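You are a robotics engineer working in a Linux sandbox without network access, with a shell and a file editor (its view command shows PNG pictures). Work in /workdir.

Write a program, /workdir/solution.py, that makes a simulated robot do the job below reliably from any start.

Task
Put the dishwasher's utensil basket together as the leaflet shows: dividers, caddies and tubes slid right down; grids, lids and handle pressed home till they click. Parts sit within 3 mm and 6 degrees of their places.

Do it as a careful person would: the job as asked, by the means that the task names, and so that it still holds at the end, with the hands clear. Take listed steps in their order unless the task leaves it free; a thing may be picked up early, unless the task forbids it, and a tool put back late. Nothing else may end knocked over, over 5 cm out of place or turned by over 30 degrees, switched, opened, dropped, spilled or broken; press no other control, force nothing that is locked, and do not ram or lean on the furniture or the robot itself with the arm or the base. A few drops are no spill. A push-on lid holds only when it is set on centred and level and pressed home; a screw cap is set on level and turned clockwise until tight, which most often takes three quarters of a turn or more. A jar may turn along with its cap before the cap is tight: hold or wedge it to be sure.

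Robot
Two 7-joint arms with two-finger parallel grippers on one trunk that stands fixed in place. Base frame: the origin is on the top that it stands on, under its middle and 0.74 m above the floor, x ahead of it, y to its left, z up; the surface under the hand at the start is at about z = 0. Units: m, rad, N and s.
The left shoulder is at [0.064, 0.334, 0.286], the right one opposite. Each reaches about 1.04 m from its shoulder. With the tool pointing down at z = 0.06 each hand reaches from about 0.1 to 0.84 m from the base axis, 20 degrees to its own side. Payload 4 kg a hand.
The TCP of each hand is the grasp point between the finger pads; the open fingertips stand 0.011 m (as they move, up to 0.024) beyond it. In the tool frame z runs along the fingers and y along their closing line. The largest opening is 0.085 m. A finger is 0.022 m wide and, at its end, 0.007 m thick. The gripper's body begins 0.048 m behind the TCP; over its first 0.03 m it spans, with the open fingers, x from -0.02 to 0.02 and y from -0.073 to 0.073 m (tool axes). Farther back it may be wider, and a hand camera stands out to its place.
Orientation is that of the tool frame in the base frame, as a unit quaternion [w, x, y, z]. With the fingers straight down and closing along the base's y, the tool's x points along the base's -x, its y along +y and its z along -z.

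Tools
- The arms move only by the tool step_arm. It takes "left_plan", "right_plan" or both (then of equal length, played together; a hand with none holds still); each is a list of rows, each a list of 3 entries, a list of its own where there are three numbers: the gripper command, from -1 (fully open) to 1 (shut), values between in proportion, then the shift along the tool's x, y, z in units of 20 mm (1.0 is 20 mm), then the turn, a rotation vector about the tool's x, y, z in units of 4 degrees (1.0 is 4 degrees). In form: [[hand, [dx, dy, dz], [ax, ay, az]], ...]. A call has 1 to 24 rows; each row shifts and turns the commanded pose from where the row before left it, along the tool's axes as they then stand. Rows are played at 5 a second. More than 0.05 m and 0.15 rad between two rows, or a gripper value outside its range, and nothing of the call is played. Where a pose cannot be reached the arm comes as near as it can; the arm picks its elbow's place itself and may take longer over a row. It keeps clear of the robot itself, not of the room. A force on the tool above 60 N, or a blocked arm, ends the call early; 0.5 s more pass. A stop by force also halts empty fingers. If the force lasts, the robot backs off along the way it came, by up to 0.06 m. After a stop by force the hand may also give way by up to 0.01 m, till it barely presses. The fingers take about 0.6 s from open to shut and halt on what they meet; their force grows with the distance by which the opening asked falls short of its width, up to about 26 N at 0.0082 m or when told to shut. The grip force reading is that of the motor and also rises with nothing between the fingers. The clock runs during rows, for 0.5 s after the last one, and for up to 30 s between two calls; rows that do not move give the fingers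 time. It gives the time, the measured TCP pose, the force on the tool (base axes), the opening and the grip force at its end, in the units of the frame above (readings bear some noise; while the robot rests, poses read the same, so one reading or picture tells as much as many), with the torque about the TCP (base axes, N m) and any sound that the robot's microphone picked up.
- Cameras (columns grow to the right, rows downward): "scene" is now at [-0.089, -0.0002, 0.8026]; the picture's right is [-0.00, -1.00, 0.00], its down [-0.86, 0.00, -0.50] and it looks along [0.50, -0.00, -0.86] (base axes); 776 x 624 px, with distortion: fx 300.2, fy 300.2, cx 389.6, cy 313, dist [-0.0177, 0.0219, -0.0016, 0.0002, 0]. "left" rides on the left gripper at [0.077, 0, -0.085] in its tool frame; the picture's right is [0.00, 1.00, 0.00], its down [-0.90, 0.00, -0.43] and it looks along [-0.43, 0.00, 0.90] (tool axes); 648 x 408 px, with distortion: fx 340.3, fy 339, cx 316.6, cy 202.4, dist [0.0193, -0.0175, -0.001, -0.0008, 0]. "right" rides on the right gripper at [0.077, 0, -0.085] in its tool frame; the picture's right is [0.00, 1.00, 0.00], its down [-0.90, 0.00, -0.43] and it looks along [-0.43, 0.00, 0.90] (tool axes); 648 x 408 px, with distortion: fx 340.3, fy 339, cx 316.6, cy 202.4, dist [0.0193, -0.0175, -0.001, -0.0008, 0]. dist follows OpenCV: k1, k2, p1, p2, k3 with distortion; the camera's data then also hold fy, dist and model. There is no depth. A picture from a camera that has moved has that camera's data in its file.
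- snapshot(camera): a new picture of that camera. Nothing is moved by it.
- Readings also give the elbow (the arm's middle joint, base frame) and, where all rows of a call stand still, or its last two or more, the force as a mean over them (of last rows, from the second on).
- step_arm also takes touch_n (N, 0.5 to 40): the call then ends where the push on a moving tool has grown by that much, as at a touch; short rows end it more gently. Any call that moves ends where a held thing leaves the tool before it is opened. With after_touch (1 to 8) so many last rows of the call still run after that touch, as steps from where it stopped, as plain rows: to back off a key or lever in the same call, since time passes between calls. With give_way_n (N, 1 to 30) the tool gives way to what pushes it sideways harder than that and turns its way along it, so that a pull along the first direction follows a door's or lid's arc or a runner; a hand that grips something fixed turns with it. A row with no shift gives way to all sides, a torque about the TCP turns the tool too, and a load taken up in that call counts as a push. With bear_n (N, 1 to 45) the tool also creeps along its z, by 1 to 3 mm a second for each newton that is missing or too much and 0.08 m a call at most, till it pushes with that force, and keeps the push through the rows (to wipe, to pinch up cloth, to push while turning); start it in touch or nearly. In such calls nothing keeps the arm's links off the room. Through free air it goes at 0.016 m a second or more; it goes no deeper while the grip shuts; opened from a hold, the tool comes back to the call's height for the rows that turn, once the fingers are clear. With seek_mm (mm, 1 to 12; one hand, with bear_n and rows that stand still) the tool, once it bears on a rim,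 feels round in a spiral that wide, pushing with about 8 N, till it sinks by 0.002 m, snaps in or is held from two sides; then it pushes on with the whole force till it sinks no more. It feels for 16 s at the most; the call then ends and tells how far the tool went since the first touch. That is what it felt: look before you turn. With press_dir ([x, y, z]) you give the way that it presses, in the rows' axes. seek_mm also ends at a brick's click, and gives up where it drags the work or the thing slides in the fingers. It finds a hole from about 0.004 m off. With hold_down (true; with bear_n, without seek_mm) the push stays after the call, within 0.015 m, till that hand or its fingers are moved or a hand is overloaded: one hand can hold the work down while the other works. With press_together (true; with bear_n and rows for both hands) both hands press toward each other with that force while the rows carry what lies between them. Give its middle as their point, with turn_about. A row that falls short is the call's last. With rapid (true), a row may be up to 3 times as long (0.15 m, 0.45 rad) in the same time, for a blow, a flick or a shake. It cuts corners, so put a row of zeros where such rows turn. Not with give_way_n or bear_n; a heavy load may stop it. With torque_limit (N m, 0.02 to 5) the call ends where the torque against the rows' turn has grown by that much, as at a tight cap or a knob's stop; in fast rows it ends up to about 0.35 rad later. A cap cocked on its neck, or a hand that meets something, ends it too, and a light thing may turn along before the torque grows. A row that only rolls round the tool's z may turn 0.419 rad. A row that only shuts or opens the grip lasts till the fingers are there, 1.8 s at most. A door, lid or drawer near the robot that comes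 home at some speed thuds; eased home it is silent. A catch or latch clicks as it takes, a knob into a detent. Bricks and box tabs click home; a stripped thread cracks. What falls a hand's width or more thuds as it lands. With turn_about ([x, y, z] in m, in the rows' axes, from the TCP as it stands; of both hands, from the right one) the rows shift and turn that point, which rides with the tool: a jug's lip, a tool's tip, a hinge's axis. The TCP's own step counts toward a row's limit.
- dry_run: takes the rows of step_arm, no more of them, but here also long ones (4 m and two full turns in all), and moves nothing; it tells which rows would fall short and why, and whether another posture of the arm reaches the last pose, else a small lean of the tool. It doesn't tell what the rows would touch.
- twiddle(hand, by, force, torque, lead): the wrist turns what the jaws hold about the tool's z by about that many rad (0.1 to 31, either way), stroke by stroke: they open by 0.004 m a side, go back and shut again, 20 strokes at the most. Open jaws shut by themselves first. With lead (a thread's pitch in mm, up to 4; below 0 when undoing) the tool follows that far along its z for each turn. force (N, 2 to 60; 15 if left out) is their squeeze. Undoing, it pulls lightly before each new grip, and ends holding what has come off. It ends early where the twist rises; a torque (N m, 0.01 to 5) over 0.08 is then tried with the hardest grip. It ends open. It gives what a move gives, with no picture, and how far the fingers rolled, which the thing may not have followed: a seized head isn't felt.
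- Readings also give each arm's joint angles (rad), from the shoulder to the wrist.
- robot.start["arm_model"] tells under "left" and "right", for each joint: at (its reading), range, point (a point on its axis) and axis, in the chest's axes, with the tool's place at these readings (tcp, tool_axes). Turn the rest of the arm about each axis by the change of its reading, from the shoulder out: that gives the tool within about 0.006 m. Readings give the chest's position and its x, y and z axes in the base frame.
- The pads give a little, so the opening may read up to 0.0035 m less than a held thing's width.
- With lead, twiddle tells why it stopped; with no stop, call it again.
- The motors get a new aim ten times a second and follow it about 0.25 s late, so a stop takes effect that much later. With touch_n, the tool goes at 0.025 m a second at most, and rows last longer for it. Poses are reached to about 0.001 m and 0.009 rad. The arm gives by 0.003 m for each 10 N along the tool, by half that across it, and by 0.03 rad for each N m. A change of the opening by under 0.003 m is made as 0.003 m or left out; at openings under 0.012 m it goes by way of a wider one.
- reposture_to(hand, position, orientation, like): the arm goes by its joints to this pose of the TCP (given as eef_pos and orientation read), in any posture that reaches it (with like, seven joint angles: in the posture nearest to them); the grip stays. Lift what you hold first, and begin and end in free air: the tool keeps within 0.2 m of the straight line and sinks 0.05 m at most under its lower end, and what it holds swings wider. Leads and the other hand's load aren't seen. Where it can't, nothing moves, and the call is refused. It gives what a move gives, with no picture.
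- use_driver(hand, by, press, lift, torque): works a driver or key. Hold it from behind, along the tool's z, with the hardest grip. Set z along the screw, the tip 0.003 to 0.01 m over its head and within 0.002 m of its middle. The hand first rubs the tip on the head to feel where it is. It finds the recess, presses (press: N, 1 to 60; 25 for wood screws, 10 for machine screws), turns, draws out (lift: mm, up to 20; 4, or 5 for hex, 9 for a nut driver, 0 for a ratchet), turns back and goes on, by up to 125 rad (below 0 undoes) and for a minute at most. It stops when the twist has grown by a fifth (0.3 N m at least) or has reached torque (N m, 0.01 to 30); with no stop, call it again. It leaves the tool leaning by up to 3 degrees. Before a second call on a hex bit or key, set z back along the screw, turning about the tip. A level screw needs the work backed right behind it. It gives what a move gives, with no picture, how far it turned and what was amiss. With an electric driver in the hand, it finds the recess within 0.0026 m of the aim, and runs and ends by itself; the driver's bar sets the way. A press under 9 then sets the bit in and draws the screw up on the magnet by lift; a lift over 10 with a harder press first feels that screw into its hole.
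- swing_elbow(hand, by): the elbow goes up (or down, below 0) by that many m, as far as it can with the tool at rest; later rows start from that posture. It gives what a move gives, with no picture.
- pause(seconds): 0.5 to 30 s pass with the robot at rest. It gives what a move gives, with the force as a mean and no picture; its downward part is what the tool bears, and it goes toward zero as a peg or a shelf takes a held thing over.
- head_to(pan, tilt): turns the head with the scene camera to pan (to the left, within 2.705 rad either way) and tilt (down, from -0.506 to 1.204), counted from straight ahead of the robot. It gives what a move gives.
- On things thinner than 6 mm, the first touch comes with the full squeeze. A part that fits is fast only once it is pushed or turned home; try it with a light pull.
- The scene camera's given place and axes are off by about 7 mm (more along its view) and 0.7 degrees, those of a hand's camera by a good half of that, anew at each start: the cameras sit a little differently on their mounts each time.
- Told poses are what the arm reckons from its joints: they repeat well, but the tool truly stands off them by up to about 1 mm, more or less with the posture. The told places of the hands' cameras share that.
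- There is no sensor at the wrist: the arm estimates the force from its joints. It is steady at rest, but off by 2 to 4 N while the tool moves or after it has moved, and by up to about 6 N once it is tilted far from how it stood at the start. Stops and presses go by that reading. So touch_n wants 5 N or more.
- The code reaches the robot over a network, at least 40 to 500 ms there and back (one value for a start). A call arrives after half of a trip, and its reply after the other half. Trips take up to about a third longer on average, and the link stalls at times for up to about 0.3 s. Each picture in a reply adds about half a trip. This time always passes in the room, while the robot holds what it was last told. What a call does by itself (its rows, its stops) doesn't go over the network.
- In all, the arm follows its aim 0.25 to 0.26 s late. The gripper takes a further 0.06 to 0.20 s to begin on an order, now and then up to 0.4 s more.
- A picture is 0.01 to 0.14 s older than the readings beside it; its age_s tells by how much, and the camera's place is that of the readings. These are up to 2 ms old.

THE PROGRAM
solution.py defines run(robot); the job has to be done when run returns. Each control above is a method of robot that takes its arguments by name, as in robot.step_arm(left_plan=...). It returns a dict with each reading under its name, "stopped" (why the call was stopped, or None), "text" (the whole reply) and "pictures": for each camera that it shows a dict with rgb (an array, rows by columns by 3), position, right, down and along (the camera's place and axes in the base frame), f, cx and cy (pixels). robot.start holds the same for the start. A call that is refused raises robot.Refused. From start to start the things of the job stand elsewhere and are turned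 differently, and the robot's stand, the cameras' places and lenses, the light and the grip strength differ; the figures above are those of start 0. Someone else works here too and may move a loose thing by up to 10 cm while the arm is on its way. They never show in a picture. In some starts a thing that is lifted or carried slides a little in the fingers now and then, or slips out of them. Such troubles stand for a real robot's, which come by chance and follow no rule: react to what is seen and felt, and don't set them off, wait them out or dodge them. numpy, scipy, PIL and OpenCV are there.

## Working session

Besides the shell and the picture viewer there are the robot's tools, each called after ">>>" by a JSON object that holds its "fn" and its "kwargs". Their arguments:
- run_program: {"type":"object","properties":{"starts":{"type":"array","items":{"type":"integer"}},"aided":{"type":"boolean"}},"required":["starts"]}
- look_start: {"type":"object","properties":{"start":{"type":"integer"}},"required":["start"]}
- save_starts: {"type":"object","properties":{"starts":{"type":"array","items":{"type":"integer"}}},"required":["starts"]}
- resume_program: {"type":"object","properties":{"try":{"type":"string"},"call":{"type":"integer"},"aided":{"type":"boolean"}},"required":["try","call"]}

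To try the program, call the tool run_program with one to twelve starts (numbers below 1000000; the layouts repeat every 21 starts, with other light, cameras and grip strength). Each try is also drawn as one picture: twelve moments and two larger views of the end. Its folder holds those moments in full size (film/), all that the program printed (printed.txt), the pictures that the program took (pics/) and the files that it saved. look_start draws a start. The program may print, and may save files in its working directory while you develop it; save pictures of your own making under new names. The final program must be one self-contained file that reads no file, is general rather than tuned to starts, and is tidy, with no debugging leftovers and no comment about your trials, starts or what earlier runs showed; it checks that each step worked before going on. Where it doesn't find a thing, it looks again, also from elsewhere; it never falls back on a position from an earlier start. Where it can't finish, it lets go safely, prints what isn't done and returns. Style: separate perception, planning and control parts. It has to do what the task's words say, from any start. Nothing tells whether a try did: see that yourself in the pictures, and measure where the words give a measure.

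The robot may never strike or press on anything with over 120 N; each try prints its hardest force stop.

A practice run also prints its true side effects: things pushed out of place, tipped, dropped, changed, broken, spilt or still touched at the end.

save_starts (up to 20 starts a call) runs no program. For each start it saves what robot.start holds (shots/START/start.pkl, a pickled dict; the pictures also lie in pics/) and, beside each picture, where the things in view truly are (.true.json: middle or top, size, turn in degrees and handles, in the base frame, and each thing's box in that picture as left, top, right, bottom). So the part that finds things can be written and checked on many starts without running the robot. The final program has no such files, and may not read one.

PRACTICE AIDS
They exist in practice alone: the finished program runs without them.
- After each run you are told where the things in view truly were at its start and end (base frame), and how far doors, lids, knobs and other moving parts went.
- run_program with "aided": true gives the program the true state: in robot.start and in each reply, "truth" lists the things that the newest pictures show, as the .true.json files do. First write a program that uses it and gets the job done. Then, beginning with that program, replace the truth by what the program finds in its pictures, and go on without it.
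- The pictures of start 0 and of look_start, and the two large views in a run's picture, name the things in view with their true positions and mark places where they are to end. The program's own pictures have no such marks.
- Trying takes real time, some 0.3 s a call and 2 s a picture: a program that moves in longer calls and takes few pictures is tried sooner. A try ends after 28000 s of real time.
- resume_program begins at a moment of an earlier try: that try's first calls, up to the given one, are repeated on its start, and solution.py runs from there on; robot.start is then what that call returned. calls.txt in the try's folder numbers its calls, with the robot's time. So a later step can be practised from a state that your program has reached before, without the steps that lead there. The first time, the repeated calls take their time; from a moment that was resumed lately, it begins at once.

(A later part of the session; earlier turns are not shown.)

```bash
        self.doubtful_place = placing.goal[:3, 3]

    def press_home(self, seat, part):
        pick = cheapest(self.planner.picks(part, seating_grips(part.shape)))
        if pick is None:
            raise GivenUp(f"no hand gets at the {part.shape.name} to press it home")
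        self.fitter.press_home(pick, seat)

    def lies_in_basket(self, part):
        return box_distance(apply(inverse(self.world.basket.pose), part.middle[None]), BASKET.bounds[None])[0] < 0

    def search(self, shape):
        """Looks over the whole table for a part; if it isn't there, it may be hidden in the basket."""
        self.searches += 1
        if self.searches > 4:
            raise GivenUp(f"a {shape.name} is nowhere to be seen")
        if self.searches % 2 == 0 and shape in (DIVIDER, SPOON_GRID, FORK_GRID):
            self.tip_out([])
        else:
            self.scout.search_table(0.3 + 0.04 * self.searches)

    def tip_out(self, parts):
        plan = self.planner.pouring()
        note("tip out", plan and (plan[0].arm.name, plan[1]))  #LOG
        if plan is None:
            raise GivenUp("the basket can't be tipped out")
        pick, spot, poses = plan
        with self.remembering(pick.part.pose @ pick.grip.pose):
            self.handler.tip_out(pick, poses)
        for part in parts:
            self.world.things.remove(part)
        self.world.loosen_dividers()
        self.scout.look_around((spot + self.world.basket.middle) / 2)

    def make_room(self):
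        """Slides the basket aside if the parts that hang on it wouldn't fit where it stands."""
        goal = self.planner.basket_spot() if self.slides < 2 and len(self.world.assembly) == 1 else None
        pick = goal is not None and self.planner.basket_slide(goal)
        if pick:
            self.slides += 1
            note("slide basket", pick.arm.name, tw(self.world.basket.pose, goal))  #LOG
            self.handler.slide_basket(pick, goal)

    def finish(self):
        for arm in sorted(self.arms, key=lambda arm: not arm.load):
            try:
                if arm.load:
                    self.lay_down(arm)
                self.pilot.make_way_for(self.space.other(arm))
            except (Trouble, GivenUp) as reason:
                print("While clearing the hands:", reason)
        left = [seat.shape.name for seat in self.world.seats if not seat.part]
        print("Not done: " + ", ".join(left) if left else "The basket is put together.")


def run(robot):
    Job(robot).run()
E
cat > e2.py <<'E'
from ed import *
sub('a_geometry.py','from copy import copy\nfrom dataclasses import dataclass\n','from contextlib import contextmanager, suppress\nfrom copy import copy\nfrom dataclasses import dataclass, replace\n')
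sub('d_finding.py','STILL = (1.5 * MM, 1.5 * MM, 0.7 * MM, 0.01, 0.01, 0.03)\n','STILL = (1.5 * MM, 1.5 * MM, 0.7 * MM, 0.01, 0.01, 0.03)\nLYING = (2 * MM,) * 3 + (0.03,) * 3\n')
sub('d_finding.py','def follow(views, body, others, spread=STANDING):','def follow(views, body, others, spread):')
sub('d_finding.py',"        poses = [body.pose @ turn(z=yaw * DEG) for yaw in range(-12, 13, 3)]\n","        poses = [spun(body, (0, 0, yaw * DEG)) for yaw in range(-12, 13, 3)]\n")
sub('d_finding.py','def corners_of(box):','''def is_upright(body):
    return body.pose[2, 2] > np.cos(4 * DEG) and body.pose[2, 3] < 8 * MM


def spun(body, vector):
    """The body's pose, turned about its middle."""
    return frame(body.middle) @ turn(*vector) @ frame(-body.middle) @ body.pose


def corners_of(box):''')
sub('d_finding.py','''            about = frame(body.middle)
            turned = [about @ turn(z=k * min(fine / shape.radius, 5 * DEG)) @ inverse(about) @ body.pose
                      for k in range(-2, 3)]
''','''            turned = [spun(body, (0, 0, k * min(fine / shape.radius, 5 * DEG))) for k in range(-2, 3)]
''')
sub('d_finding.py','def quality(views','''def share_in_sight(views, body, others):
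    """How much of what the best of the views could show of the body it does show."""
    points = body.shape.face_points[thinned(np.arange(len(body.shape.face_points)), 300)]
    eyes = [apply(inverse(body.pose), view.pose[:3, 3]) for view in views]
    return max(in_sight(view, body, points, others).sum() / (1 + (~hidden_by(body.shape.bars, eye, points, 0.4 * MM)).sum())
               for view, eye in zip(views, eyes))


def quality(views''')
sub('d_finding.py','def in_hand_spread(part):','''def between_pads(body, held, before):
    """A pose in the tool frame with only what flat pads allow: a slide along them and a turn about their line."""
    motion = held @ inverse(before)
    return held if body.shape is TUBE else frame(motion[:3, 3] * (1, 0, 1)) @ turn(y=rotation_vector(motion)[1]) @ before


def find_tumbled(views, shape, known, area, count):
    return []


def in_hand_spread(part):''')
between('/workdir/dev/exp/log.py','def note_way(way):','def run(robot):','''def note_pick(pick):
    note('==', pick.part.shape.name, pick.arm.name, 'from', np.round(pick.part.middle, 3), 'seat' if pick.grip.seating else f'PINCH{pick.grip.width / MM:.0f}', 'lean', round(np.degrees(np.arccos(min(1, -(pick.part.pose @ pick.grip.pose)[2, 2])))), 'cost', round(pick.cost, 1))
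def note_placing(p):
    note('  ->', 'LAY' if not p else 'seat' if p.seat else 'HANDOVER' if p.taking else 'STOPOVER', p and np.round(p.goal[:3, 3], 3), p and round(heading(p.goal) / DEG), p and round(p.cost, 1))
def note_route(arm, route):
    if not route or len(route) > 1: note('  route', arm.name, route and len(route))
''')
s=open('exp/log.py').read().replace("held=arm.held if arm.load else None","held=arm.held if arm.load else None, seats=[(s.part is not None) for s in STATE['job'].world.seats] if 'job' in STATE else []")
s=s.replace("STATE['job'] = Job(robot); STATE['job'].run()","STATE['job'] = Job(robot); experiment(STATE['job'])")+'def experiment(job): job.run()\n'
open('exp/log.py','w').write(s)
E
python3 e2.py; sed -i 's/from f_planning import/from h_ways import/' sh.py
cat > mock.py <<'E'
from sh import *
class MockArm:
    def __init__(s,name,shot):
        s.name=name; s.kinematics=KIN[name]; s.joints=np.array(shot['joints'][name]); s.opening=shot['openings'][name]; s.load=None; s.grip=None
        s.pose=s.aim=s.kinematics.forward(s.joints)[0]
        s.camera=frame((0.077,0,-0.085),squared_up(np.column_stack([[0,1,0],[-0.9,0,-0.43],[-0.43,0,0.9]])))
    @property
    def held(s): return inverse(s.grip.pose)
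def mock(shot):
    w=World(); w.things=world_of(shot); w.basket=w.things[0]
    sp=Space(w,[MockArm(n,shot) for n in ('left','right')]); sp.unknown=[]
    return w,sp,Planner(w,sp)
def why(sp,arm,poses,opening,without):
    obs=sp.obstacles(arm,without,parked=True); j=None
    for n,pose in enumerate(poses):
        j=arm.kinematics.solve(pose,j)
        if j is None: return f'no ik at {n}'
        for i,s in enumerate(arm_solids(arm,j,opening)):
            for k,o in enumerate(obs+[base_solid(arm)]*(i>1)):
                if s.meets(o): return f'pose {n} solid {i} obstacle {k}/{len(obs)} at {np.round((o.low+o.high)/2,2)} sep {s.gap(o)*1e3:.1f}'
    return 'ok'
E
cat > u1.py <<'E'
from mock import *
for st,k,name in ((3,87,'right'),(6,47,'left'),(8,92,'left'),(5,83,'right'),(5,94,'right'),(6,56,'right')):
    sh=loadrun(14,st); w,sp,p=mock(sh[k]); arm=[a for a in sp.arms if a.name==name][0]
    for rep in range(2):
        t=time.process_time(); r=sp.route(arm,park_pose(arm)); 
        print(st,round(time.process_time()-t,2),r and len(r),r and round(np.abs(np.diff([arm.joints,*r],axis=0)).max(1).sum(),2),round(np.abs(arm.joints-arm.kinematics.solve(park_pose(arm))).max(),2))
sh=loadrun(14,4); w,sp,p=mock(sh[88])
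part=[b for b in w.things if b.shape is CADDY and b.middle[1]>0.22 and b.middle[0]<0.38]; print([b.middle for b in part])
t=time.process_time(); pk=p.best_pick(part,[w.seats[7]]); print(time.process_time()-t, pk and (pk.arm.name,pk.grip.width,pk.cost,pk.grip.seating))
t=time.process_time(); o=p.onward(pk.arm,pk.part,pk.grip,[w.seats[7]]); print(time.process_time()-t,o.goal[:3,3],o.cost,o.taking is None)
E
python3 u1.py; python3 build.py exp/log.py; python3 -m pyflakes ../solution.py 2>/dev/null | head
```

```text
3 0.19 2 1.84 1.84
3 0.83 2 1.84 1.84
6 0.21 2 2.13 1.96
6 0.11 2 1.96 1.96
8 0.23 2 2.3 2.12
8 0.36 2 2.12 2.12
5 0.21 3 2.23 2.08
5 0.73 3 2.94 2.08
5 0.86 2 2.08 1.74
5 0.37 2 1.82 1.74
6 0.22 2 2.29 2.11
6 0.51 2 2.23 2.11
[array([0.33, 0.36, 0.04])]
1.1148611700000002 ('left', np.float64(0.0103), np.float64(0.6372447146804581), False)
0.6035950499999991 [0.24 0.06 0.  ] 0.0 True
2485 lines
```

```bash
cd /workdir; ls dev dev/src dev/exp runs | head -150; wc -l dev/src/*
```

```text
dev:
build.py
cal0.pkl
cal0.py
cal1.pkl
cal1.py
cal2.pkl
cal2.py
col1.pkl
col1.py
col2.py
col3.py
col4.py
crop.py
data.py
dims.py
dv.py
e1.py
e2.py
ed.py
exp
f1.py
f2.py
f3.py
lg.sh
lib0.py
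meas.py
mock.py
mont.py
ov0.py
sh.py
sm.py
sm.sh
src
src_v1
src_v2
t1.py
t2.py
t3.py
t4.py
t5.py
t6.py
t7.py
t8.py
t9.py
u1.py
u2.py
u3.py
u4.py
u5.py
u6.py
u7.py

dev/exp:
log.py
x1.py
x2.py
x3.py

dev/src:
a_geometry.py
b_shapes.py
c_vision.py
d_finding.py
e_kinematics.py
f_world.py
g_routes.py
h_ways.py
i_arm.py
j_scout.py
k_fitter.py
l_job.py

runs:
002_start2
003_start0
004_start0
005_start0
006_start0
007_start0
008_start0
009_start0
010_start1
010_start10
010_start12
010_start13
010_start15
010_start17
010_start2
010_start4
010_start7
010_start9
011_start1
012_start0
012_start1
012_start2
012_start3
012_start4
012_start5
013_start0
013_start1
013_start2
013_start3
013_start5
014_start3
014_start4
014_start5
014_start6
014_start7
014_start8
   121 dev/src/a_geometry.py
   239 dev/src/b_shapes.py
   324 dev/src/c_vision.py
   287 dev/src/d_finding.py
    74 dev/src/e_kinematics.py
   183 dev/src/f_world.py
   203 dev/src/g_routes.py
   237 dev/src/h_ways.py
   198 dev/src/i_arm.py
   140 dev/src/j_scout.py
   305 dev/src/k_fitter.py
   168 dev/src/l_job.py
  2479 total
```

```bash
cd /workdir/dev/src; cat a_geometry.py b_shapes.py
```

```text
from contextlib import contextmanager, suppress
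from copy import copy
from dataclasses import dataclass, replace
from functools import cached_property, lru_cache
from itertools import islice, product

import cv2
import numpy as np
from scipy.spatial.transform import Rotation

MM = 0.001
DEG = np.pi / 180
UP = np.array([0.0, 0.0, 1.0])


# ======================================================================
# Geometry
# ======================================================================

def rotation(vector):
    return cv2.Rodrigues(np.asarray(vector, float))[0]


def rotation_vector(matrix):
    return Rotation.from_matrix(matrix[:3, :3]).as_rotvec()


def frame(position=(0, 0, 0), axes=None):
    pose = np.eye(4)
    pose[:3, 3] = position
    if axes is not None:
        pose[:3, :3] = axes
    return pose


def shift(x=0.0, y=0.0, z=0.0):
    return frame((x, y, z))


def turn(x=0.0, y=0.0, z=0.0):
    return frame(axes=rotation((x, y, z)))


def inverse(pose):
    return np.linalg.inv(pose)


def apply(pose, points):
    return np.asarray(points) @ pose[:3, :3].T + pose[:3, 3]


def nudge(pose, twist):
    """The pose shifted and turned about its own origin, along the outer axes."""
    return frame(pose[:3, 3] + twist[:3], rotation(twist[3:]) @ pose[:3, :3])


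def twist_between(start, end):
    return np.r_[end[:3, 3] - start[:3, 3], rotation_vector(end[:3, :3] @ start[:3, :3].T)]


def gap_between(start, end):
    twist = twist_between(start, end)
    return np.linalg.norm(twist[:3]), np.linalg.norm(twist[3:])


def heading(pose):
    return np.arctan2(pose[1, 0], pose[0, 0])


def levelled(pose, height=0.0):
    return shift(*pose[:2, 3], height) @ turn(z=heading(pose))


def wrap(angle):
    return (angle + np.pi) % (2 * np.pi) - np.pi


def unit(vectors):
    vectors = np.asarray(vectors, float)
    return vectors / np.maximum(np.linalg.norm(vectors, axis=-1, keepdims=True), 1e-12)


def squared_up(matrix):
    left, _, right = np.linalg.svd(matrix)
    return left @ right


def ray_spans(origin, rays, boxes):
    """Where each ray enters and leaves each box, in multiples of the ray."""
    rays = np.where(np.abs(rays) < 1e-9, 1e-9, rays).astype(np.float32)
    corners = (boxes - origin).astype(np.float32)
    enter, leave = None, None
    for axis in range(3):
        low = corners[None, :, 0, axis] / rays[:, axis, None]
        high = corners[None, :, 1, axis] / rays[:, axis, None]
        near, far = np.minimum(low, high), np.maximum(low, high)
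        enter = near if enter is None else np.maximum(enter, near)
        leave = far if leave is None else np.minimum(leave, far)
    return enter, leave


def box_distance(points, boxes):
    """Signed distance of each point from the nearest of the boxes."""
    middle, half = boxes.mean(1), (boxes[:, 1] - boxes[:, 0]) / 2
    excess = np.abs(points[:, None] - middle) - half
    outside = np.linalg.norm(np.maximum(excess, 0), axis=2)
    return (outside + np.minimum(excess.max(2), 0)).min(1)


def separation(pose, boxes, other_pose, other_boxes):
    """Least gap between two sets of boxes; below zero where they overlap."""
    own, other = pose[:3, :3], other_pose[:3, :3]
    axes = np.vstack([own.T, other.T, np.cross(own.T[:, None], other.T[None]).reshape(9, 3)])
    axes = unit(axes[np.linalg.norm(axes, axis=1) > 1e-3])
    middles = [apply(p, b.mean(1)) @ axes.T for p, b in ((pose, boxes), (other_pose, other_boxes))]
    radii = [(b[:, 1] - b[:, 0]) / 2 @ np.abs(axes @ r).T for r, b in ((own, boxes), (other, other_boxes))]
    return (np.abs(middles[0][:, None] - middles[1]) - radii[0][:, None] - radii[1]).max(2).min()


def blend(start, end, share):
    return nudge(start, share * twist_between(start, end))
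from a_geometry import *  #DEV


# ======================================================================
# Shapes of the things (mm; each stands on z = 0 of its own frame)
# ======================================================================

def block(x, y, z):
    """A box from three (low, high) spans; a single number spans both ways."""
    spans = [sorted(span) if np.ndim(span) else (-span, span) for span in (x, y, z)]
    return np.array(spans, float).T * MM


def holes(count, pitch, width, middle=0.0):
    centres = middle + (np.arange(count) - (count - 1) / 2) * pitch
    return [((centre - width / 2) * MM, (centre + width / 2) * MM) for centre in centres]


def perforated(plate, **holes_by_axis):
    """The bars that are left of a plate with rows and columns of holes."""
    bars = []
    for name, openings in holes_by_axis.items():
        axis = "xyz".index(name)
        stops = [plate[0, axis], *np.ravel(openings), plate[1, axis]]
        for low, high in zip(stops[::2], stops[1::2]):
            bars.append(plate.copy())
            bars[-1][:, axis] = low, high
    return bars


def box_edges(boxes, spacing):
    """Points on the convex edges of a union of boxes: places, directions, face normals."""
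    boxes = np.round(boxes, 6)
    cuts = [np.unique(boxes[:, :, axis]) for axis in range(3)]
    filled = np.zeros([len(cut) + 1 for cut in cuts], bool)
    for box in boxes:
        filled[tuple(slice(*np.searchsorted(cuts[a], box[:, a]) + 1) for a in range(3))] = True
    points, directions, normals = [], [], []
    axes = np.eye(3)
    for along, first, second in ((0, 1, 2), (1, 2, 0), (2, 0, 1)):
        cells = filled.transpose(first, second, along)
        around = {(1, 1): cells[:-1, :-1], (1, -1): cells[:-1, 1:],
                  (-1, 1): cells[1:, :-1], (-1, -1): cells[1:, 1:]}
        alone = sum(cell.astype(int) for cell in around.values()) == 1
        for (out_first, out_second), cell in around.items():
            change = np.diff((cell & alone).astype(int), axis=2)
            for (i, j, start), (_, _, end) in zip(np.argwhere(change > 0), np.argwhere(change < 0)):
                low, high = cuts[along][start], cuts[along][end]
                if high - low < 2.5 * MM:
                    continue
                count = max(1, int((high - low) / spacing))
                for place in low + (np.arange(count) + 0.5) * (high - low) / count:
                    points.append(axes[along] * place + axes[first] * cuts[first][i]
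                                  + axes[second] * cuts[second][j])
                    directions.append(axes[along])
                    normals.append((axes[first] * out_first, axes[second] * out_second))
    return np.array(points), np.array(directions), np.array(normals)


def box_faces(boxes, spacing):
    """Points on the outer faces of a union of boxes, with their normals."""
    points, normals = [], []
    for box in boxes:
        counts = np.maximum(1, np.round((box[1] - box[0]) / spacing)).astype(int)
        ticks = [box[0, a] + (np.arange(n) + 0.5) * (box[1, a] - box[0, a]) / n
                 for a, n in enumerate(counts)]
        for axis in range(3):
            for side in (0, 1):
                grid = np.meshgrid(*(box[side, a] if a == axis else ticks[a] for a in range(3)))
                points.append(np.stack(grid, -1).reshape(-1, 3))
                normals.append(np.tile(np.eye(3)[axis] * (2 * side - 1), (len(points[-1]), 1)))
    points, normals = np.concatenate(points), np.concatenate(normals)
    outer = box_distance(points + 0.2 * MM * normals, boxes) > 0
    return points[outer], normals[outer]


class Shape:
    """A rigid thing: `hull` has its plates without their holes, `bars` with them."""

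    def __init__(self, name, colour, plain, plates=(), spacing=4 * MM):
        self.name, self.colours, self.perforated = name, (colour,), bool(plates)
        self.hull = np.array([*plain, *(plate for plate, _ in plates)])
        self.bars = np.array([*plain, *(bar for plate, pattern in plates
                                        for bar in perforated(plate, **pattern))])
        self.points, self.directions, self.normals = box_edges(self.bars, spacing)
        outward = 0.3 * MM * self.normals
        self.main = np.all([box_distance(self.points + outward[:, k] - outward[:, 1 - k], self.hull) > 0
                            for k in (0, 1)], axis=0)
        self.smooth = np.zeros(len(self.points), bool)
        self.face_points, self.face_normals = box_faces(self.bars, 1.5 * spacing)
        self.measure()

    def measure(self):
        self.bounds = np.array([self.hull[:, 0].min(0), self.hull[:, 1].max(0)])
        self.middle = self.bounds.mean(0)
        self.radius = np.linalg.norm(self.bounds[1] - self.middle)
        self.outline = self.points[self.main]

    def joined(self, other, pose):
        """This shape with another one fixed to it, at a pose that is turned by right angles only."""
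        whole, axes = copy(self), pose[:3, :3].T
        whole.colours = tuple(dict.fromkeys(self.colours + other.colours))
        whole.add(hull=np.sort(apply(pose, other.hull), axis=1), bars=np.sort(apply(pose, other.bars), axis=1),
                  points=apply(pose, other.points), directions=other.directions @ axes,
                  normals=other.normals @ axes, main=other.main, smooth=other.smooth,
                  face_points=apply(pose, other.face_points), face_normals=other.face_normals @ axes)
        whole.measure()
        return whole

    def add(self, **values):
        for name, added in values.items():
            setattr(self, name, np.concatenate([getattr(self, name), added]))

    def add_rod(self, pose, radius, length, flats=(0, 0), bore=None, facets=48):
        """Adds a rod along the pose's z axis: round, or with flats between round corners, or a pipe."""
        step = 2 * np.pi / facets
        ring = lambda angle: np.array([np.cos(angle), np.sin(angle), 0.0])
        edges, faces = [], []
        for k in range(facets):
            out, along = ring((k + 0.5) * step), ring((k + 0.5) * step + np.pi / 2)
            foot, sides = out * radius + np.sign(out) * (*flats, 0), (ring(k * step), ring((k + 1) * step))
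            edges += [(foot + UP * z, UP, sides, True) for z in np.arange(4 * MM, length, 4 * MM)]
            if bore and k % 2 == 0:
                edges += [(foot + UP * length, along, (out, UP), False), (foot, along, (out, -UP), False),
                          (out * bore + UP * length, along, (-out, UP), False)]
            if k % 4 == 0:
                faces += [(foot + UP * z, out) for z in np.arange(4 * MM, length, 6 * MM)]
        points, directions, normals, smooth = map(np.array, zip(*edges))
        face_points, face_normals = map(np.array, zip(*faces))
        core = [block(*(0.985 * radius * ring(angle)[:2] + flats) / MM, (0, length / MM))
                for angle in np.radians([15, 30, 45, 60, 75])]
        core, axes = np.sort(apply(pose, core), axis=1), pose[:3, :3].T
        self.add(hull=core, bars=core, points=apply(pose, points), directions=directions @ axes,
                 normals=normals @ axes, main=np.ones(len(edges), bool), smooth=smooth,
                 face_points=apply(pose, face_points), face_normals=face_normals @ axes)
        self.measure()
        return self


def basket_shape():
    rows, columns = holes(6, 14.86, 12.2, 52), holes(22, 8.95, 5.6)
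    plates = [(block(102, 45, (0, 4)), dict(x=columns, y=holes(9, 9.23, 5.6)))]
    plain = []
    for side in (-1, 1):
        plates.append((block(102, (42 * side, 45 * side), (0, 100)), dict(x=columns, z=rows)))
        plates.append((block((99 * side, 102 * side), 45, (0, 100)), dict(y=holes(9, 8.57, 5.6), z=rows)))
        for slot in (-52, 0, 52):
            plain.append(block((slot - 5.4, slot + 5.4), (42 * side, 45 * side), (0, 100)))
            plain += [block((slot + 1.8 * k, slot + 5.4 * k), (38 * side, 42 * side), (0, 100)) for k in (-1, 1)]
        front = 52 * side
        plain.append(block((99 * side, 102 * side), 13.8, (0, 60)))
        plain.append(block((front - 13.8, front + 13.8), (-45, -42), (0, 60)))
        for k in (-1, 1):
            plain.append(block((102 * side, 109.3 * side), (11 * k, 13.8 * k), (0, 60)))
            plain.append(block((106.5 * side, 109.3 * side), (4.3 * k, 13.8 * k), (0, 60)))
            plain.append(block((front + 11 * k, front + 13.8 * k), (-52.3, -45), (0, 60)))
            plain.append(block((front + 4.3 * k, front + 13.8 * k), (-52.3, -49.5), (0, 60)))
    return Shape("basket", "grey", plain, plates, spacing=6 * MM)


def divider_shape():
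    plate = block(1.5, 41.5, (0, 96)), dict(y=holes(8, 8.67, 5.4), z=holes(6, 12.85, 9.9, 51))
    return Shape("divider", "white", [], [plate])


def handle_shape():
    plate = block(1.5, 41.5, (0, 112.3)), dict(y=holes(8, 8.77, 5.9), z=holes(7, 13.4, 10.8, 59))
    posts = [block(1.5, (28.3 * side, 38 * side), (112.3, 144)) for side in (-1, 1)]
    bar = shift(0, -38 * MM, 149 * MM) @ turn(x=-np.pi / 2)
    return Shape("handle", "dark", posts, [plate]).add_rod(bar, 4 * MM, 76 * MM, flats=(1 * MM, 3 * MM))


def caddy_shape():
    rows, columns = holes(4, 14.77, 12, 37), holes(5, 8.57, 5.4)
    plates = [(block(25, 28, (0, 4)), dict(x=columns, y=holes(5, 9.76, 6.3)))]
    for side in (-1, 1):
        plates.append((block(25, (25 * side, 28 * side), (0, 70)), dict(x=columns, z=rows)))
        plates.append((block((22 * side, 25 * side), 28, (0, 70)), dict(y=columns, z=rows)))
    rail = [block((-29.2, -25), 4, (6, 59.5)), block((-32.3, -29.2), 10, (6, 59.5))]
    return Shape("caddy", "teal", rail, plates)


def tube_shape():
    rail = [block((-16.2, -11), 4, (6, 59.5)), block((-19.3, -16.2), 10, (6, 59.5))]
    return Shape("tube", "orange", rail).add_rod(np.eye(4), 12 * MM, 80 * MM, bore=9 * MM)


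def cover_shape(name, colour, half_x, half_y, pattern):
    """A grid or lid: a plate with a fin on top and two skirts below."""
    skirts = [block(half_x - 3.7, ((half_y - 6.5) * side, (half_y - 3.5) * side), (0, 8)) for side in (-1, 1)]
    plate = block(half_x, half_y, (8, 11)), pattern
    return Shape(name, colour, [*skirts, block(16.5, 3, (11, 25.8))], [plate], spacing=3 * MM)


def tray_shape():
    rims = [block((117 * side, 120 * side), 150, (3, 12)) for side in (-1, 1)]
    rims += [block(110, (157 * side, 160 * side), (3, 12)) for side in (-1, 1)]
    return Shape("tray", "brown", [block(117, 157, (0, 4)), *rims], spacing=10 * MM)


TRAY = tray_shape()
LEAFLET = Shape("leaflet", "grey", [block((0, 1), 210, (0, 297))], spacing=10 * MM)
LEAFLET_LEAN = turn(y=30 * DEG)
BASKET = basket_shape()
DIVIDER = divider_shape()
HANDLE = handle_shape()
CADDY = caddy_shape()
TUBE = tube_shape()
SPOON_GRID = cover_shape("spoon grid", "yellow", 23.5, 45, dict(x=holes(2, 17.9, 14.8), y=holes(4, 20, 17.3)))
FORK_GRID = cover_shape("fork grid", "blue", 23.5, 45, dict(x=holes(4, 9, 5.65), y=holes(1, 0, 75.8)))
LID = cover_shape("caddy lid", "dark", 25, 28, dict(x=holes(6, 6.5, 3.15), y=holes(6, 7.5, 4.45)))


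def fingertip(opening):
    """How far the fingertips stand beyond the TCP."""
    return np.sqrt(57.5 ** 2 - (opening / 2 / MM - 5.7) ** 2) * MM - 33 * MM


def finger_boxes(opening):
    """Pads, finger backs, knuckles and links in the tool frame."""
    gap, tip = opening / 2 / MM, fingertip(opening) / MM
    boxes = []
    for side in (-1, 1):
        span = lambda inner, outer: (side * inner, side * outer)
        boxes += [block(11.3, span(gap, gap + 7.5), (tip - 38, tip)),
                  block(8, span(gap, gap + 13.5), (tip - 44, tip - 4)),
                  block(14, span(gap + 3, gap + 19), (tip - 54, tip - 39)),
                  block(14, span(gap + 3, gap + 27), (tip - 56, tip - 46)),
                  block(20, span(max(gap - 8, 3), min(gap + 38, 73)), (tip - 72, tip - 52))]
    return np.array(boxes)


def hand_boxes(opening):
    """The fingers, the gripper's body, its camera and the wrist in the tool frame."""
    gap = opening / 2 / MM
    body = [block(19, 62 + 0.2 * gap, (-94, -66)), block(19, 54 + 0.45 * gap, (-66, -46)), block(37, 39, (-245, -97)),
            block((-54, -28), 17, (-119, -80)), block((35, 97), 15, (-126, -80)),
            block((35, 80), 48, (-167, -136)), block(48, 48, (-355, -240))]
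    return np.concatenate([finger_boxes(opening), body])
```

```bash
cd /workdir/dev/src; cat c_vision.py
```

```text
from b_shapes import *  #DEV


# ======================================================================
# Perception: pictures and model fitting
# ======================================================================

# Spans of warmth, greenness and brightness, all from the logarithms of red, green and blue.
COLOURS = {
    "yellow": ((0.3, 9), (0.14, 9), (0, 9)),
    "orange": ((0.66, 9), (-0.18, 0.16), (0, 9)),
    "teal": ((-9, -0.19), (0.15, 9), (0, 9)),
    "blue": ((-9, -0.26), (-9, 0.07), (0, 9)),
    "brown": ((0.14, 0.62), (-0.15, 0.06), (3.2, 4.6)),
    "white": ((-0.15, 0.15), (-0.06, 0.07), (4.35, 9)),
    "grey": ((-0.2, 0.11), (-0.06, 0.06), (3.6, 9)),
    "dark": ((-0.28, 0.11), (-0.07, 0.07), (3.3, 4.6)),
}
FINEST = 0.6 * MM     # the shapes are no truer than this, however small a pixel is
TINT_AXES = np.array([[0.955, -0.105, -0.85], [-0.585, 1.115, -0.53], [1 / 3, 1 / 3, 1 / 3]], np.float32)


def colour_map(rgb):
    """Warmth, greenness and brightness of each pixel, after taking out the colour cast."""
    smooth = cv2.GaussianBlur(rgb.astype(np.float32), (0, 0), 0.8)
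    pixels = cv2.GaussianBlur(smooth, (0, 0), 1.3)[::4, ::4].reshape(-1, 3)
    tints, usual = np.log(pixels[pixels.min(1) > 25]) @ TINT_AXES[:2].T, np.array([0.1, 0.035])
    cast = usual
    for _ in range(8):
        weights = np.exp(-0.5 * (((tints - cast) / (0.05, 0.025)) ** 2).sum(1))
        cast = usual + 0.8 * weights @ (tints - usual) / (weights.sum() + 1)
    gains = np.exp(np.linalg.solve(TINT_AXES, np.r_[cast, 0]))
    return (np.log(smooth / gains.astype(np.float32) + 10) @ TINT_AXES.T).transpose(2, 0, 1)


class Body:
    """A shape at a pose."""

    def __init__(self, shape, pose):
        self.shape, self.pose = shape, pose

    @property
    def middle(self):
        return apply(self.pose, self.shape.middle)


class View:
    """One picture, with its camera and the robot parts that hide some of it."""

    def __init__(self, picture, mount=np.eye(4), blinds=()):
        self.rgb = np.ascontiguousarray(picture["rgb"])
        axes = squared_up(np.column_stack([picture[key] for key in ("right", "down", "along")]))
        self.told = frame(picture["position"], axes)
        self.pose = self.told @ mount
        self.focal = np.array([picture["f"], picture.get("fy", picture["f"])])
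        self.centre = np.array([picture["cx"], picture["cy"]])
        self.distortion = np.array(picture.get("dist", np.zeros(5)), float)
        self.size = np.array(self.rgb.shape[1::-1])
        self.blinds = list(blinds)

    def project(self, points):
        local = ((points - self.pose[:3, 3]) @ self.pose[:3, :3]).astype(np.float32)
        depth = np.maximum(local[..., 2], 1e-3)
        x, y = (np.clip(local[..., k] / depth, -1.6, 1.6) for k in (0, 1))
        k1, k2, p1, p2, k3 = self.distortion.tolist()
        r = x * x + y * y
        radial = 1 + r * (k1 + r * (k2 + r * k3))
        bent = np.stack([x * radial + 2 * p1 * x * y + p2 * (r + 2 * x * x),
                         y * radial + p1 * (r + 2 * y * y) + 2 * p2 * x * y], -1)
        return bent * self.focal + self.centre

    def slopes(self, points):
        """Change of each point's pixel with its place: N x 2 x 3."""
        axes = self.pose[:3, :3]
        local = (points - self.pose[:3, 3]) @ axes
        depth = local[:, 2, None, None]
        return self.focal[:, None] * (axes.T[:2] - local[:, :2, None] / depth * axes[:, 2]) / depth

    def covers(self, points, margin=3):
        pixels = self.project(points)
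        ahead = (points - self.pose[:3, 3]) @ self.pose[:3, 2] > 0.02
        return ahead & np.all((pixels > margin) & (pixels < self.size - 1 - margin), axis=-1)

    def pixel_size(self, point):
        return np.linalg.norm(point - self.pose[:3, 3]) / self.focal[0]

    @cached_property
    def tones(self):
        return cv2.GaussianBlur(np.log(self.rgb.astype(np.float32) + 25), (0, 0), 0.7)

    @cached_property
    def tints(self):
        return colour_map(self.rgb)

    @lru_cache(maxsize=24)
    def likeness(self, colours):
        """How much each pixel looks like one of these colours, 0 to 1."""
        shares = [[0.5 + 0.5 * np.tanh(np.minimum(values - low, high - values) / softness)
                   for values, (low, high), softness in zip(self.tints, COLOURS[colour], (0.05, 0.025, 0.15))]
                  for colour in colours]
        return np.prod(shares, axis=1).max(0).astype(np.float32)

    @cached_property
    def edge_field(self):
        """Strength and direction of the edge at each pixel, as a vector at twice its angle."""
        dx, dy = (cv2.Sobel(self.tones, cv2.CV_32F, *order, scale=1 / 8) for order in ((1, 0), (0, 1)))
        xx, yy, xy = (dx * dx).sum(2), (dy * dy).sum(2), (dx * dy).sum(2)
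        return np.dstack([xx - yy, 2 * xy]) / (xx + yy + 0.07 ** 2)[..., None]

    @cached_property
    def texture(self):
        """How full of edges each pixel's neighbourhood is, 0 to 1."""
        return np.minimum(1, 3 * cv2.GaussianBlur(np.linalg.norm(self.edge_field, axis=2), (0, 0), 3))

    @lru_cache(maxsize=10)
    def guide(self, colours, blur):
        """Blurred edge field (two channels) and colour likeness, for searching."""
        return cv2.GaussianBlur(np.dstack([self.edge_field, self.likeness(colours)]), (0, 0), max(blur, 0.5))


def sample(image, pixels):
    pixels = pixels.astype(np.float32)
    return cv2.remap(image, pixels[..., 0], pixels[..., 1], cv2.INTER_LINEAR,
                     borderMode=cv2.BORDER_REPLICATE)


def hidden_by(boxes, eye, points, slack):
    """Which points lie more than `slack` behind a box, as seen from the eye."""
    rays = points - eye
    enter, leave = ray_spans(eye, rays, boxes)
    limit = 1 - slack / np.linalg.norm(rays, axis=1, keepdims=True)
    return np.any((enter < leave - 1e-4) & (enter < limit) & (leave > 0), axis=1)


def may_hide(eye, other, body):
    line, to_other = body.middle - eye, other.middle - eye
    nearest = line * np.clip(to_other @ line / (line @ line), 0, 1)
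    return np.linalg.norm(to_other - nearest) < other.shape.radius + body.shape.radius


def in_sight(view, body, points, others):
    """Which of the body's own points (in its frame) the view shows."""
    placed = apply(body.pose, points)
    seen = view.covers(placed)
    eye = view.pose[:3, 3]
    blockers = [(body.pose, body.shape.hull, 8 * MM), (body.pose, body.shape.bars, 0.4 * MM)]
    blockers += [(other.pose, other.shape.hull, 0.8 * MM) for other in others
                 if other is not body and may_hide(eye, other, body)]
    blockers += [(pose, boxes, 0.0) for pose, boxes in view.blinds]
    for pose, boxes, slack in blockers:
        if seen.any():
            into = inverse(pose)
            seen[seen] = ~hidden_by(boxes, apply(into, eye), apply(into, placed[seen]), slack)
    return seen


def thinned(indices, most):
    return indices if len(indices) <= most else np.sort(np.random.default_rng(0).choice(indices, most, False))


class Edges:
    """The edges of a body that one view should show."""

    def __init__(self, view, body, others=(), main_only=False, most=900):
        shape = body.shape
        sight = unit(apply(inverse(body.pose), view.pose[:3, 3]) - shape.points)
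        facing = np.einsum("nkj,nj->nk", shape.normals, sight)
        contour = (facing.max(1) > 0) & (facing.min(1) <= 0)
        crease = (facing.min(1) > 0) & shape.main & ~shape.smooth
        across = np.abs((sight * shape.directions).sum(1)) < 0.93
        wanted = (contour | crease) & across & (shape.main | (not main_only))
        picked = thinned(np.flatnonzero(wanted), 3 * most)
        picked = picked[in_sight(view, body, shape.points[picked], others)]
        self.index = thinned(picked, most)
        self.view, self.body = view, body
        self.contour = contour[self.index]
        self.locate()
        pixel = view.pixel_size(self.places.mean(0)) if len(self) else FINEST
        self.scale = np.clip(FINEST / pixel, 1, 2)

    def __len__(self):
        return len(self.index)

    def locate(self, pose=None):
        """Places, pixels and outward picture normals of the edge points."""
        pose = self.body.pose if pose is None else pose
        shape, axes = self.body.shape, pose[:3, :3]
        self.places = apply(pose, shape.points[self.index])
        self.pixels = self.view.project(self.places)
        self.slopes = self.view.slopes(self.places)
        along = unit(np.einsum("nij,nj->ni", self.slopes, shape.directions[self.index] @ axes.T))
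        outward = np.einsum("nij,nj->ni", self.slopes, shape.normals[self.index].sum(1) @ axes.T)
        across = along[:, ::-1] * (1, -1)
        self.across = across * np.where((across * outward).sum(1) < 0, -1, 1)[:, None]

    def match(self, reach):
        """Offset (pixels, outward) of the picture's edge from each point; nan where none."""
        if not len(self):
            return np.zeros(0)
        reach = round(2 * reach * self.scale) / 2
        steps = np.arange(-reach - 2, reach + 2.01, 0.5)
        line = self.pixels[:, None] + self.across[:, None] * steps[:, None]
        along = self.across[:, None, ::-1] * (1.2, -1.2)
        profile = sum(sample(self.view.tones, line + k * along) for k in (-1, 0, 1)) / 3
        strength = np.linalg.norm(profile[:, 2:] - profile[:, :-2], axis=2)
        left, mid, right = strength[:, 1:-3], strength[:, 2:-2], strength[:, 3:-1]
        likeness = sample(self.view.likeness(self.body.shape.colours), line)
        falling = (likeness[:, :-6] - likeness[:, 6:]) * self.contour[:, None]
        steps = steps[3:-3]
        merit = (mid >= left) * (mid > right) * (mid > 0.022) * mid / (mid + 0.08)
        merit = merit * np.clip(0.6 + 2 * falling, 0, 1) * np.exp(-0.5 * (steps / reach) ** 2)
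        rows, best = np.arange(len(self)), merit.argmax(1)
        left, mid, right = left[rows, best], mid[rows, best], right[rows, best]
        offsets = steps[best] + 0.25 * (right - left) / np.maximum(2 * mid - left - right, 1e-6)
        return np.where(merit[rows, best] > 0.05, offsets, np.nan)


def face_places(view, body, others=(), most=200):
    shape = body.shape
    sight = unit(apply(inverse(body.pose), view.pose[:3, 3]) - shape.face_points)
    picked = thinned(np.flatnonzero((sight * shape.face_normals).sum(1) > 0.15), 3 * most)
    picked = thinned(picked[in_sight(view, body, shape.face_points[picked], others)], most)
    return apply(body.pose, shape.face_points[picked])


class Play:
    """The freedom of a pose in a fit: a twist about a frame, and its likely size."""

    def __init__(self, about, spread):
        self.about, self.spread, self.twist = about, np.asarray(spread, float), np.zeros(6)

    def motion(self):
        return self.about @ frame(self.twist[:3], rotation(self.twist[3:])) @ inverse(self.about)


def twist_rows(about, places, pulls):
    axes = about[:3, :3]
    return np.hstack([pulls @ axes, np.cross(places - about[:3, 3], pulls) @ axes])


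def fit(views, plays, others=(), view_spread=None, mount_spread=None, reaches=(3, 2, 1.5), main_only=False):
    """Moves the bodies (keys of `plays`) onto the edges in the views.

    With `view_spread` (one per view) the cameras may move too, and with `mount_spread`
    all of them by one common twist, which is returned as a pose.
    """
    starts = {item: item.pose for item in (*plays, *views)}
    own = [Play(np.eye(4), spread) for spread in view_spread or ()]
    mount = [Play(np.eye(4), mount_spread)] if mount_spread is not None else []
    unknowns = [*dict.fromkeys(plays.values()), *own, *mount]
    column = {play: slice(6 * k, 6 * k + 6) for k, play in enumerate(unknowns)}
    stiffness = np.concatenate([play.spread for play in unknowns]) ** -2.0
    for reach in reaches:
        seen = [(k, Edges(view, body, [*others, *plays], main_only))
                for k, view in enumerate(views) for body in plays]
        found = [(k, edges, edges.pixels + edges.across * edges.match(reach)[:, None]) for k, edges in seen]
        for _ in range(4):
            normal = np.diag(stiffness)
            load = -stiffness * np.concatenate([play.twist for play in unknowns])
            for k, edges, targets in found:
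                good = ~np.isnan(targets[:, 0])
                if good.sum() < 4:
                    continue
                misses = ((targets - edges.pixels) * edges.across).sum(1)[good]
                pulls = np.einsum("ni,nij->nj", edges.across, edges.slopes)[good]
                rows = np.zeros((len(misses), len(stiffness)))
                play = plays[edges.body]
                rows[:, column[play]] = twist_rows(play.about, edges.places[good], pulls)
                for camera_play in own[k:k + 1] + mount:
                    rows[:, column[camera_play]] = -twist_rows(edges.view.pose, edges.places[good], pulls)
                weights = 4 / (1 + len(misses) / 80) / (1 + (misses / (0.4 * reach * edges.scale)) ** 2)
                normal += rows.T @ (rows * weights[:, None])
                load += rows.T @ (misses * weights)
            step = np.linalg.solve(normal, load)
            for play in unknowns:
                play.twist = play.twist + step[column[play]]
            for body, play in plays.items():
                body.pose = play.motion() @ starts[body]
            for k, view in enumerate(views):
                view.pose = starts[view]
                for camera_play in mount + own[k:k + 1]:
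                    view.pose = view.pose @ camera_play.motion()
            for _, edges, _ in found:
                edges.locate()
    return mount[0].motion() if mount else None


def agreement(views, body, others=(), main_only=False):
    """Share of the body's edges in sight that the pictures confirm, and their number."""
    seen = [Edges(view, body, others, main_only) for view in views]
    offsets = np.concatenate([edges.match(2.0) / edges.scale for edges in seen])
    return (float(np.nan_to_num(np.exp(-offsets ** 2 / 1.2)).mean()) if len(offsets) else 0.0), len(offsets)


def search(views, body, poses, shifts, step, others=(), main_only=True):
    """Scores each of the poses at each of the shifts, which lie `step` apart."""
    scores = np.zeros((len(poses), len(shifts)))
    shifts = np.asarray(shifts, np.float32)
    others = [other for other in others if other is not body]
    for view in views:
        blur = 0.45 * step / view.pixel_size(body.middle)
        guide = view.guide(body.shape.colours, round(2 * blur) / 2)
        likeness = np.ascontiguousarray(guide[..., 2])
        for row, pose in zip(scores, poses):
            trial = Body(body.shape, pose)
            edges = Edges(view, trial, others, main_only, most=160)
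            faces = face_places(view, trial, others, most=80)
            if len(edges) < 10 or not len(faces):
                continue
            moved = view.project(edges.places[:, None] + shifts)
            nx, ny = edges.across.T
            along = sample(guide, moved)
            line = (nx * nx - ny * ny) @ along[..., 0] + (2 * nx * ny) @ along[..., 1]
            rim = edges.across[:, None] * (1 + blur)
            contrast = edges.contour @ (sample(likeness, moved - rim) - sample(likeness, moved + rim))
            filled = sample(likeness, view.project(faces[:, None] + shifts))
            row += (line + contrast) / (len(edges) + 20) + 0.5 * filled.mean(0)
    return scores / len(views)


def lattice_of(step, *half_spans):
    """All shifts, `step` apart, within the half spans along x, y and z."""
    ticks = [step * np.arange(-round(span / step), round(span / step) + 1) for span in half_spans]
    return np.stack(np.meshgrid(*ticks, indexing="ij"), -1).reshape(-1, len(ticks))
```

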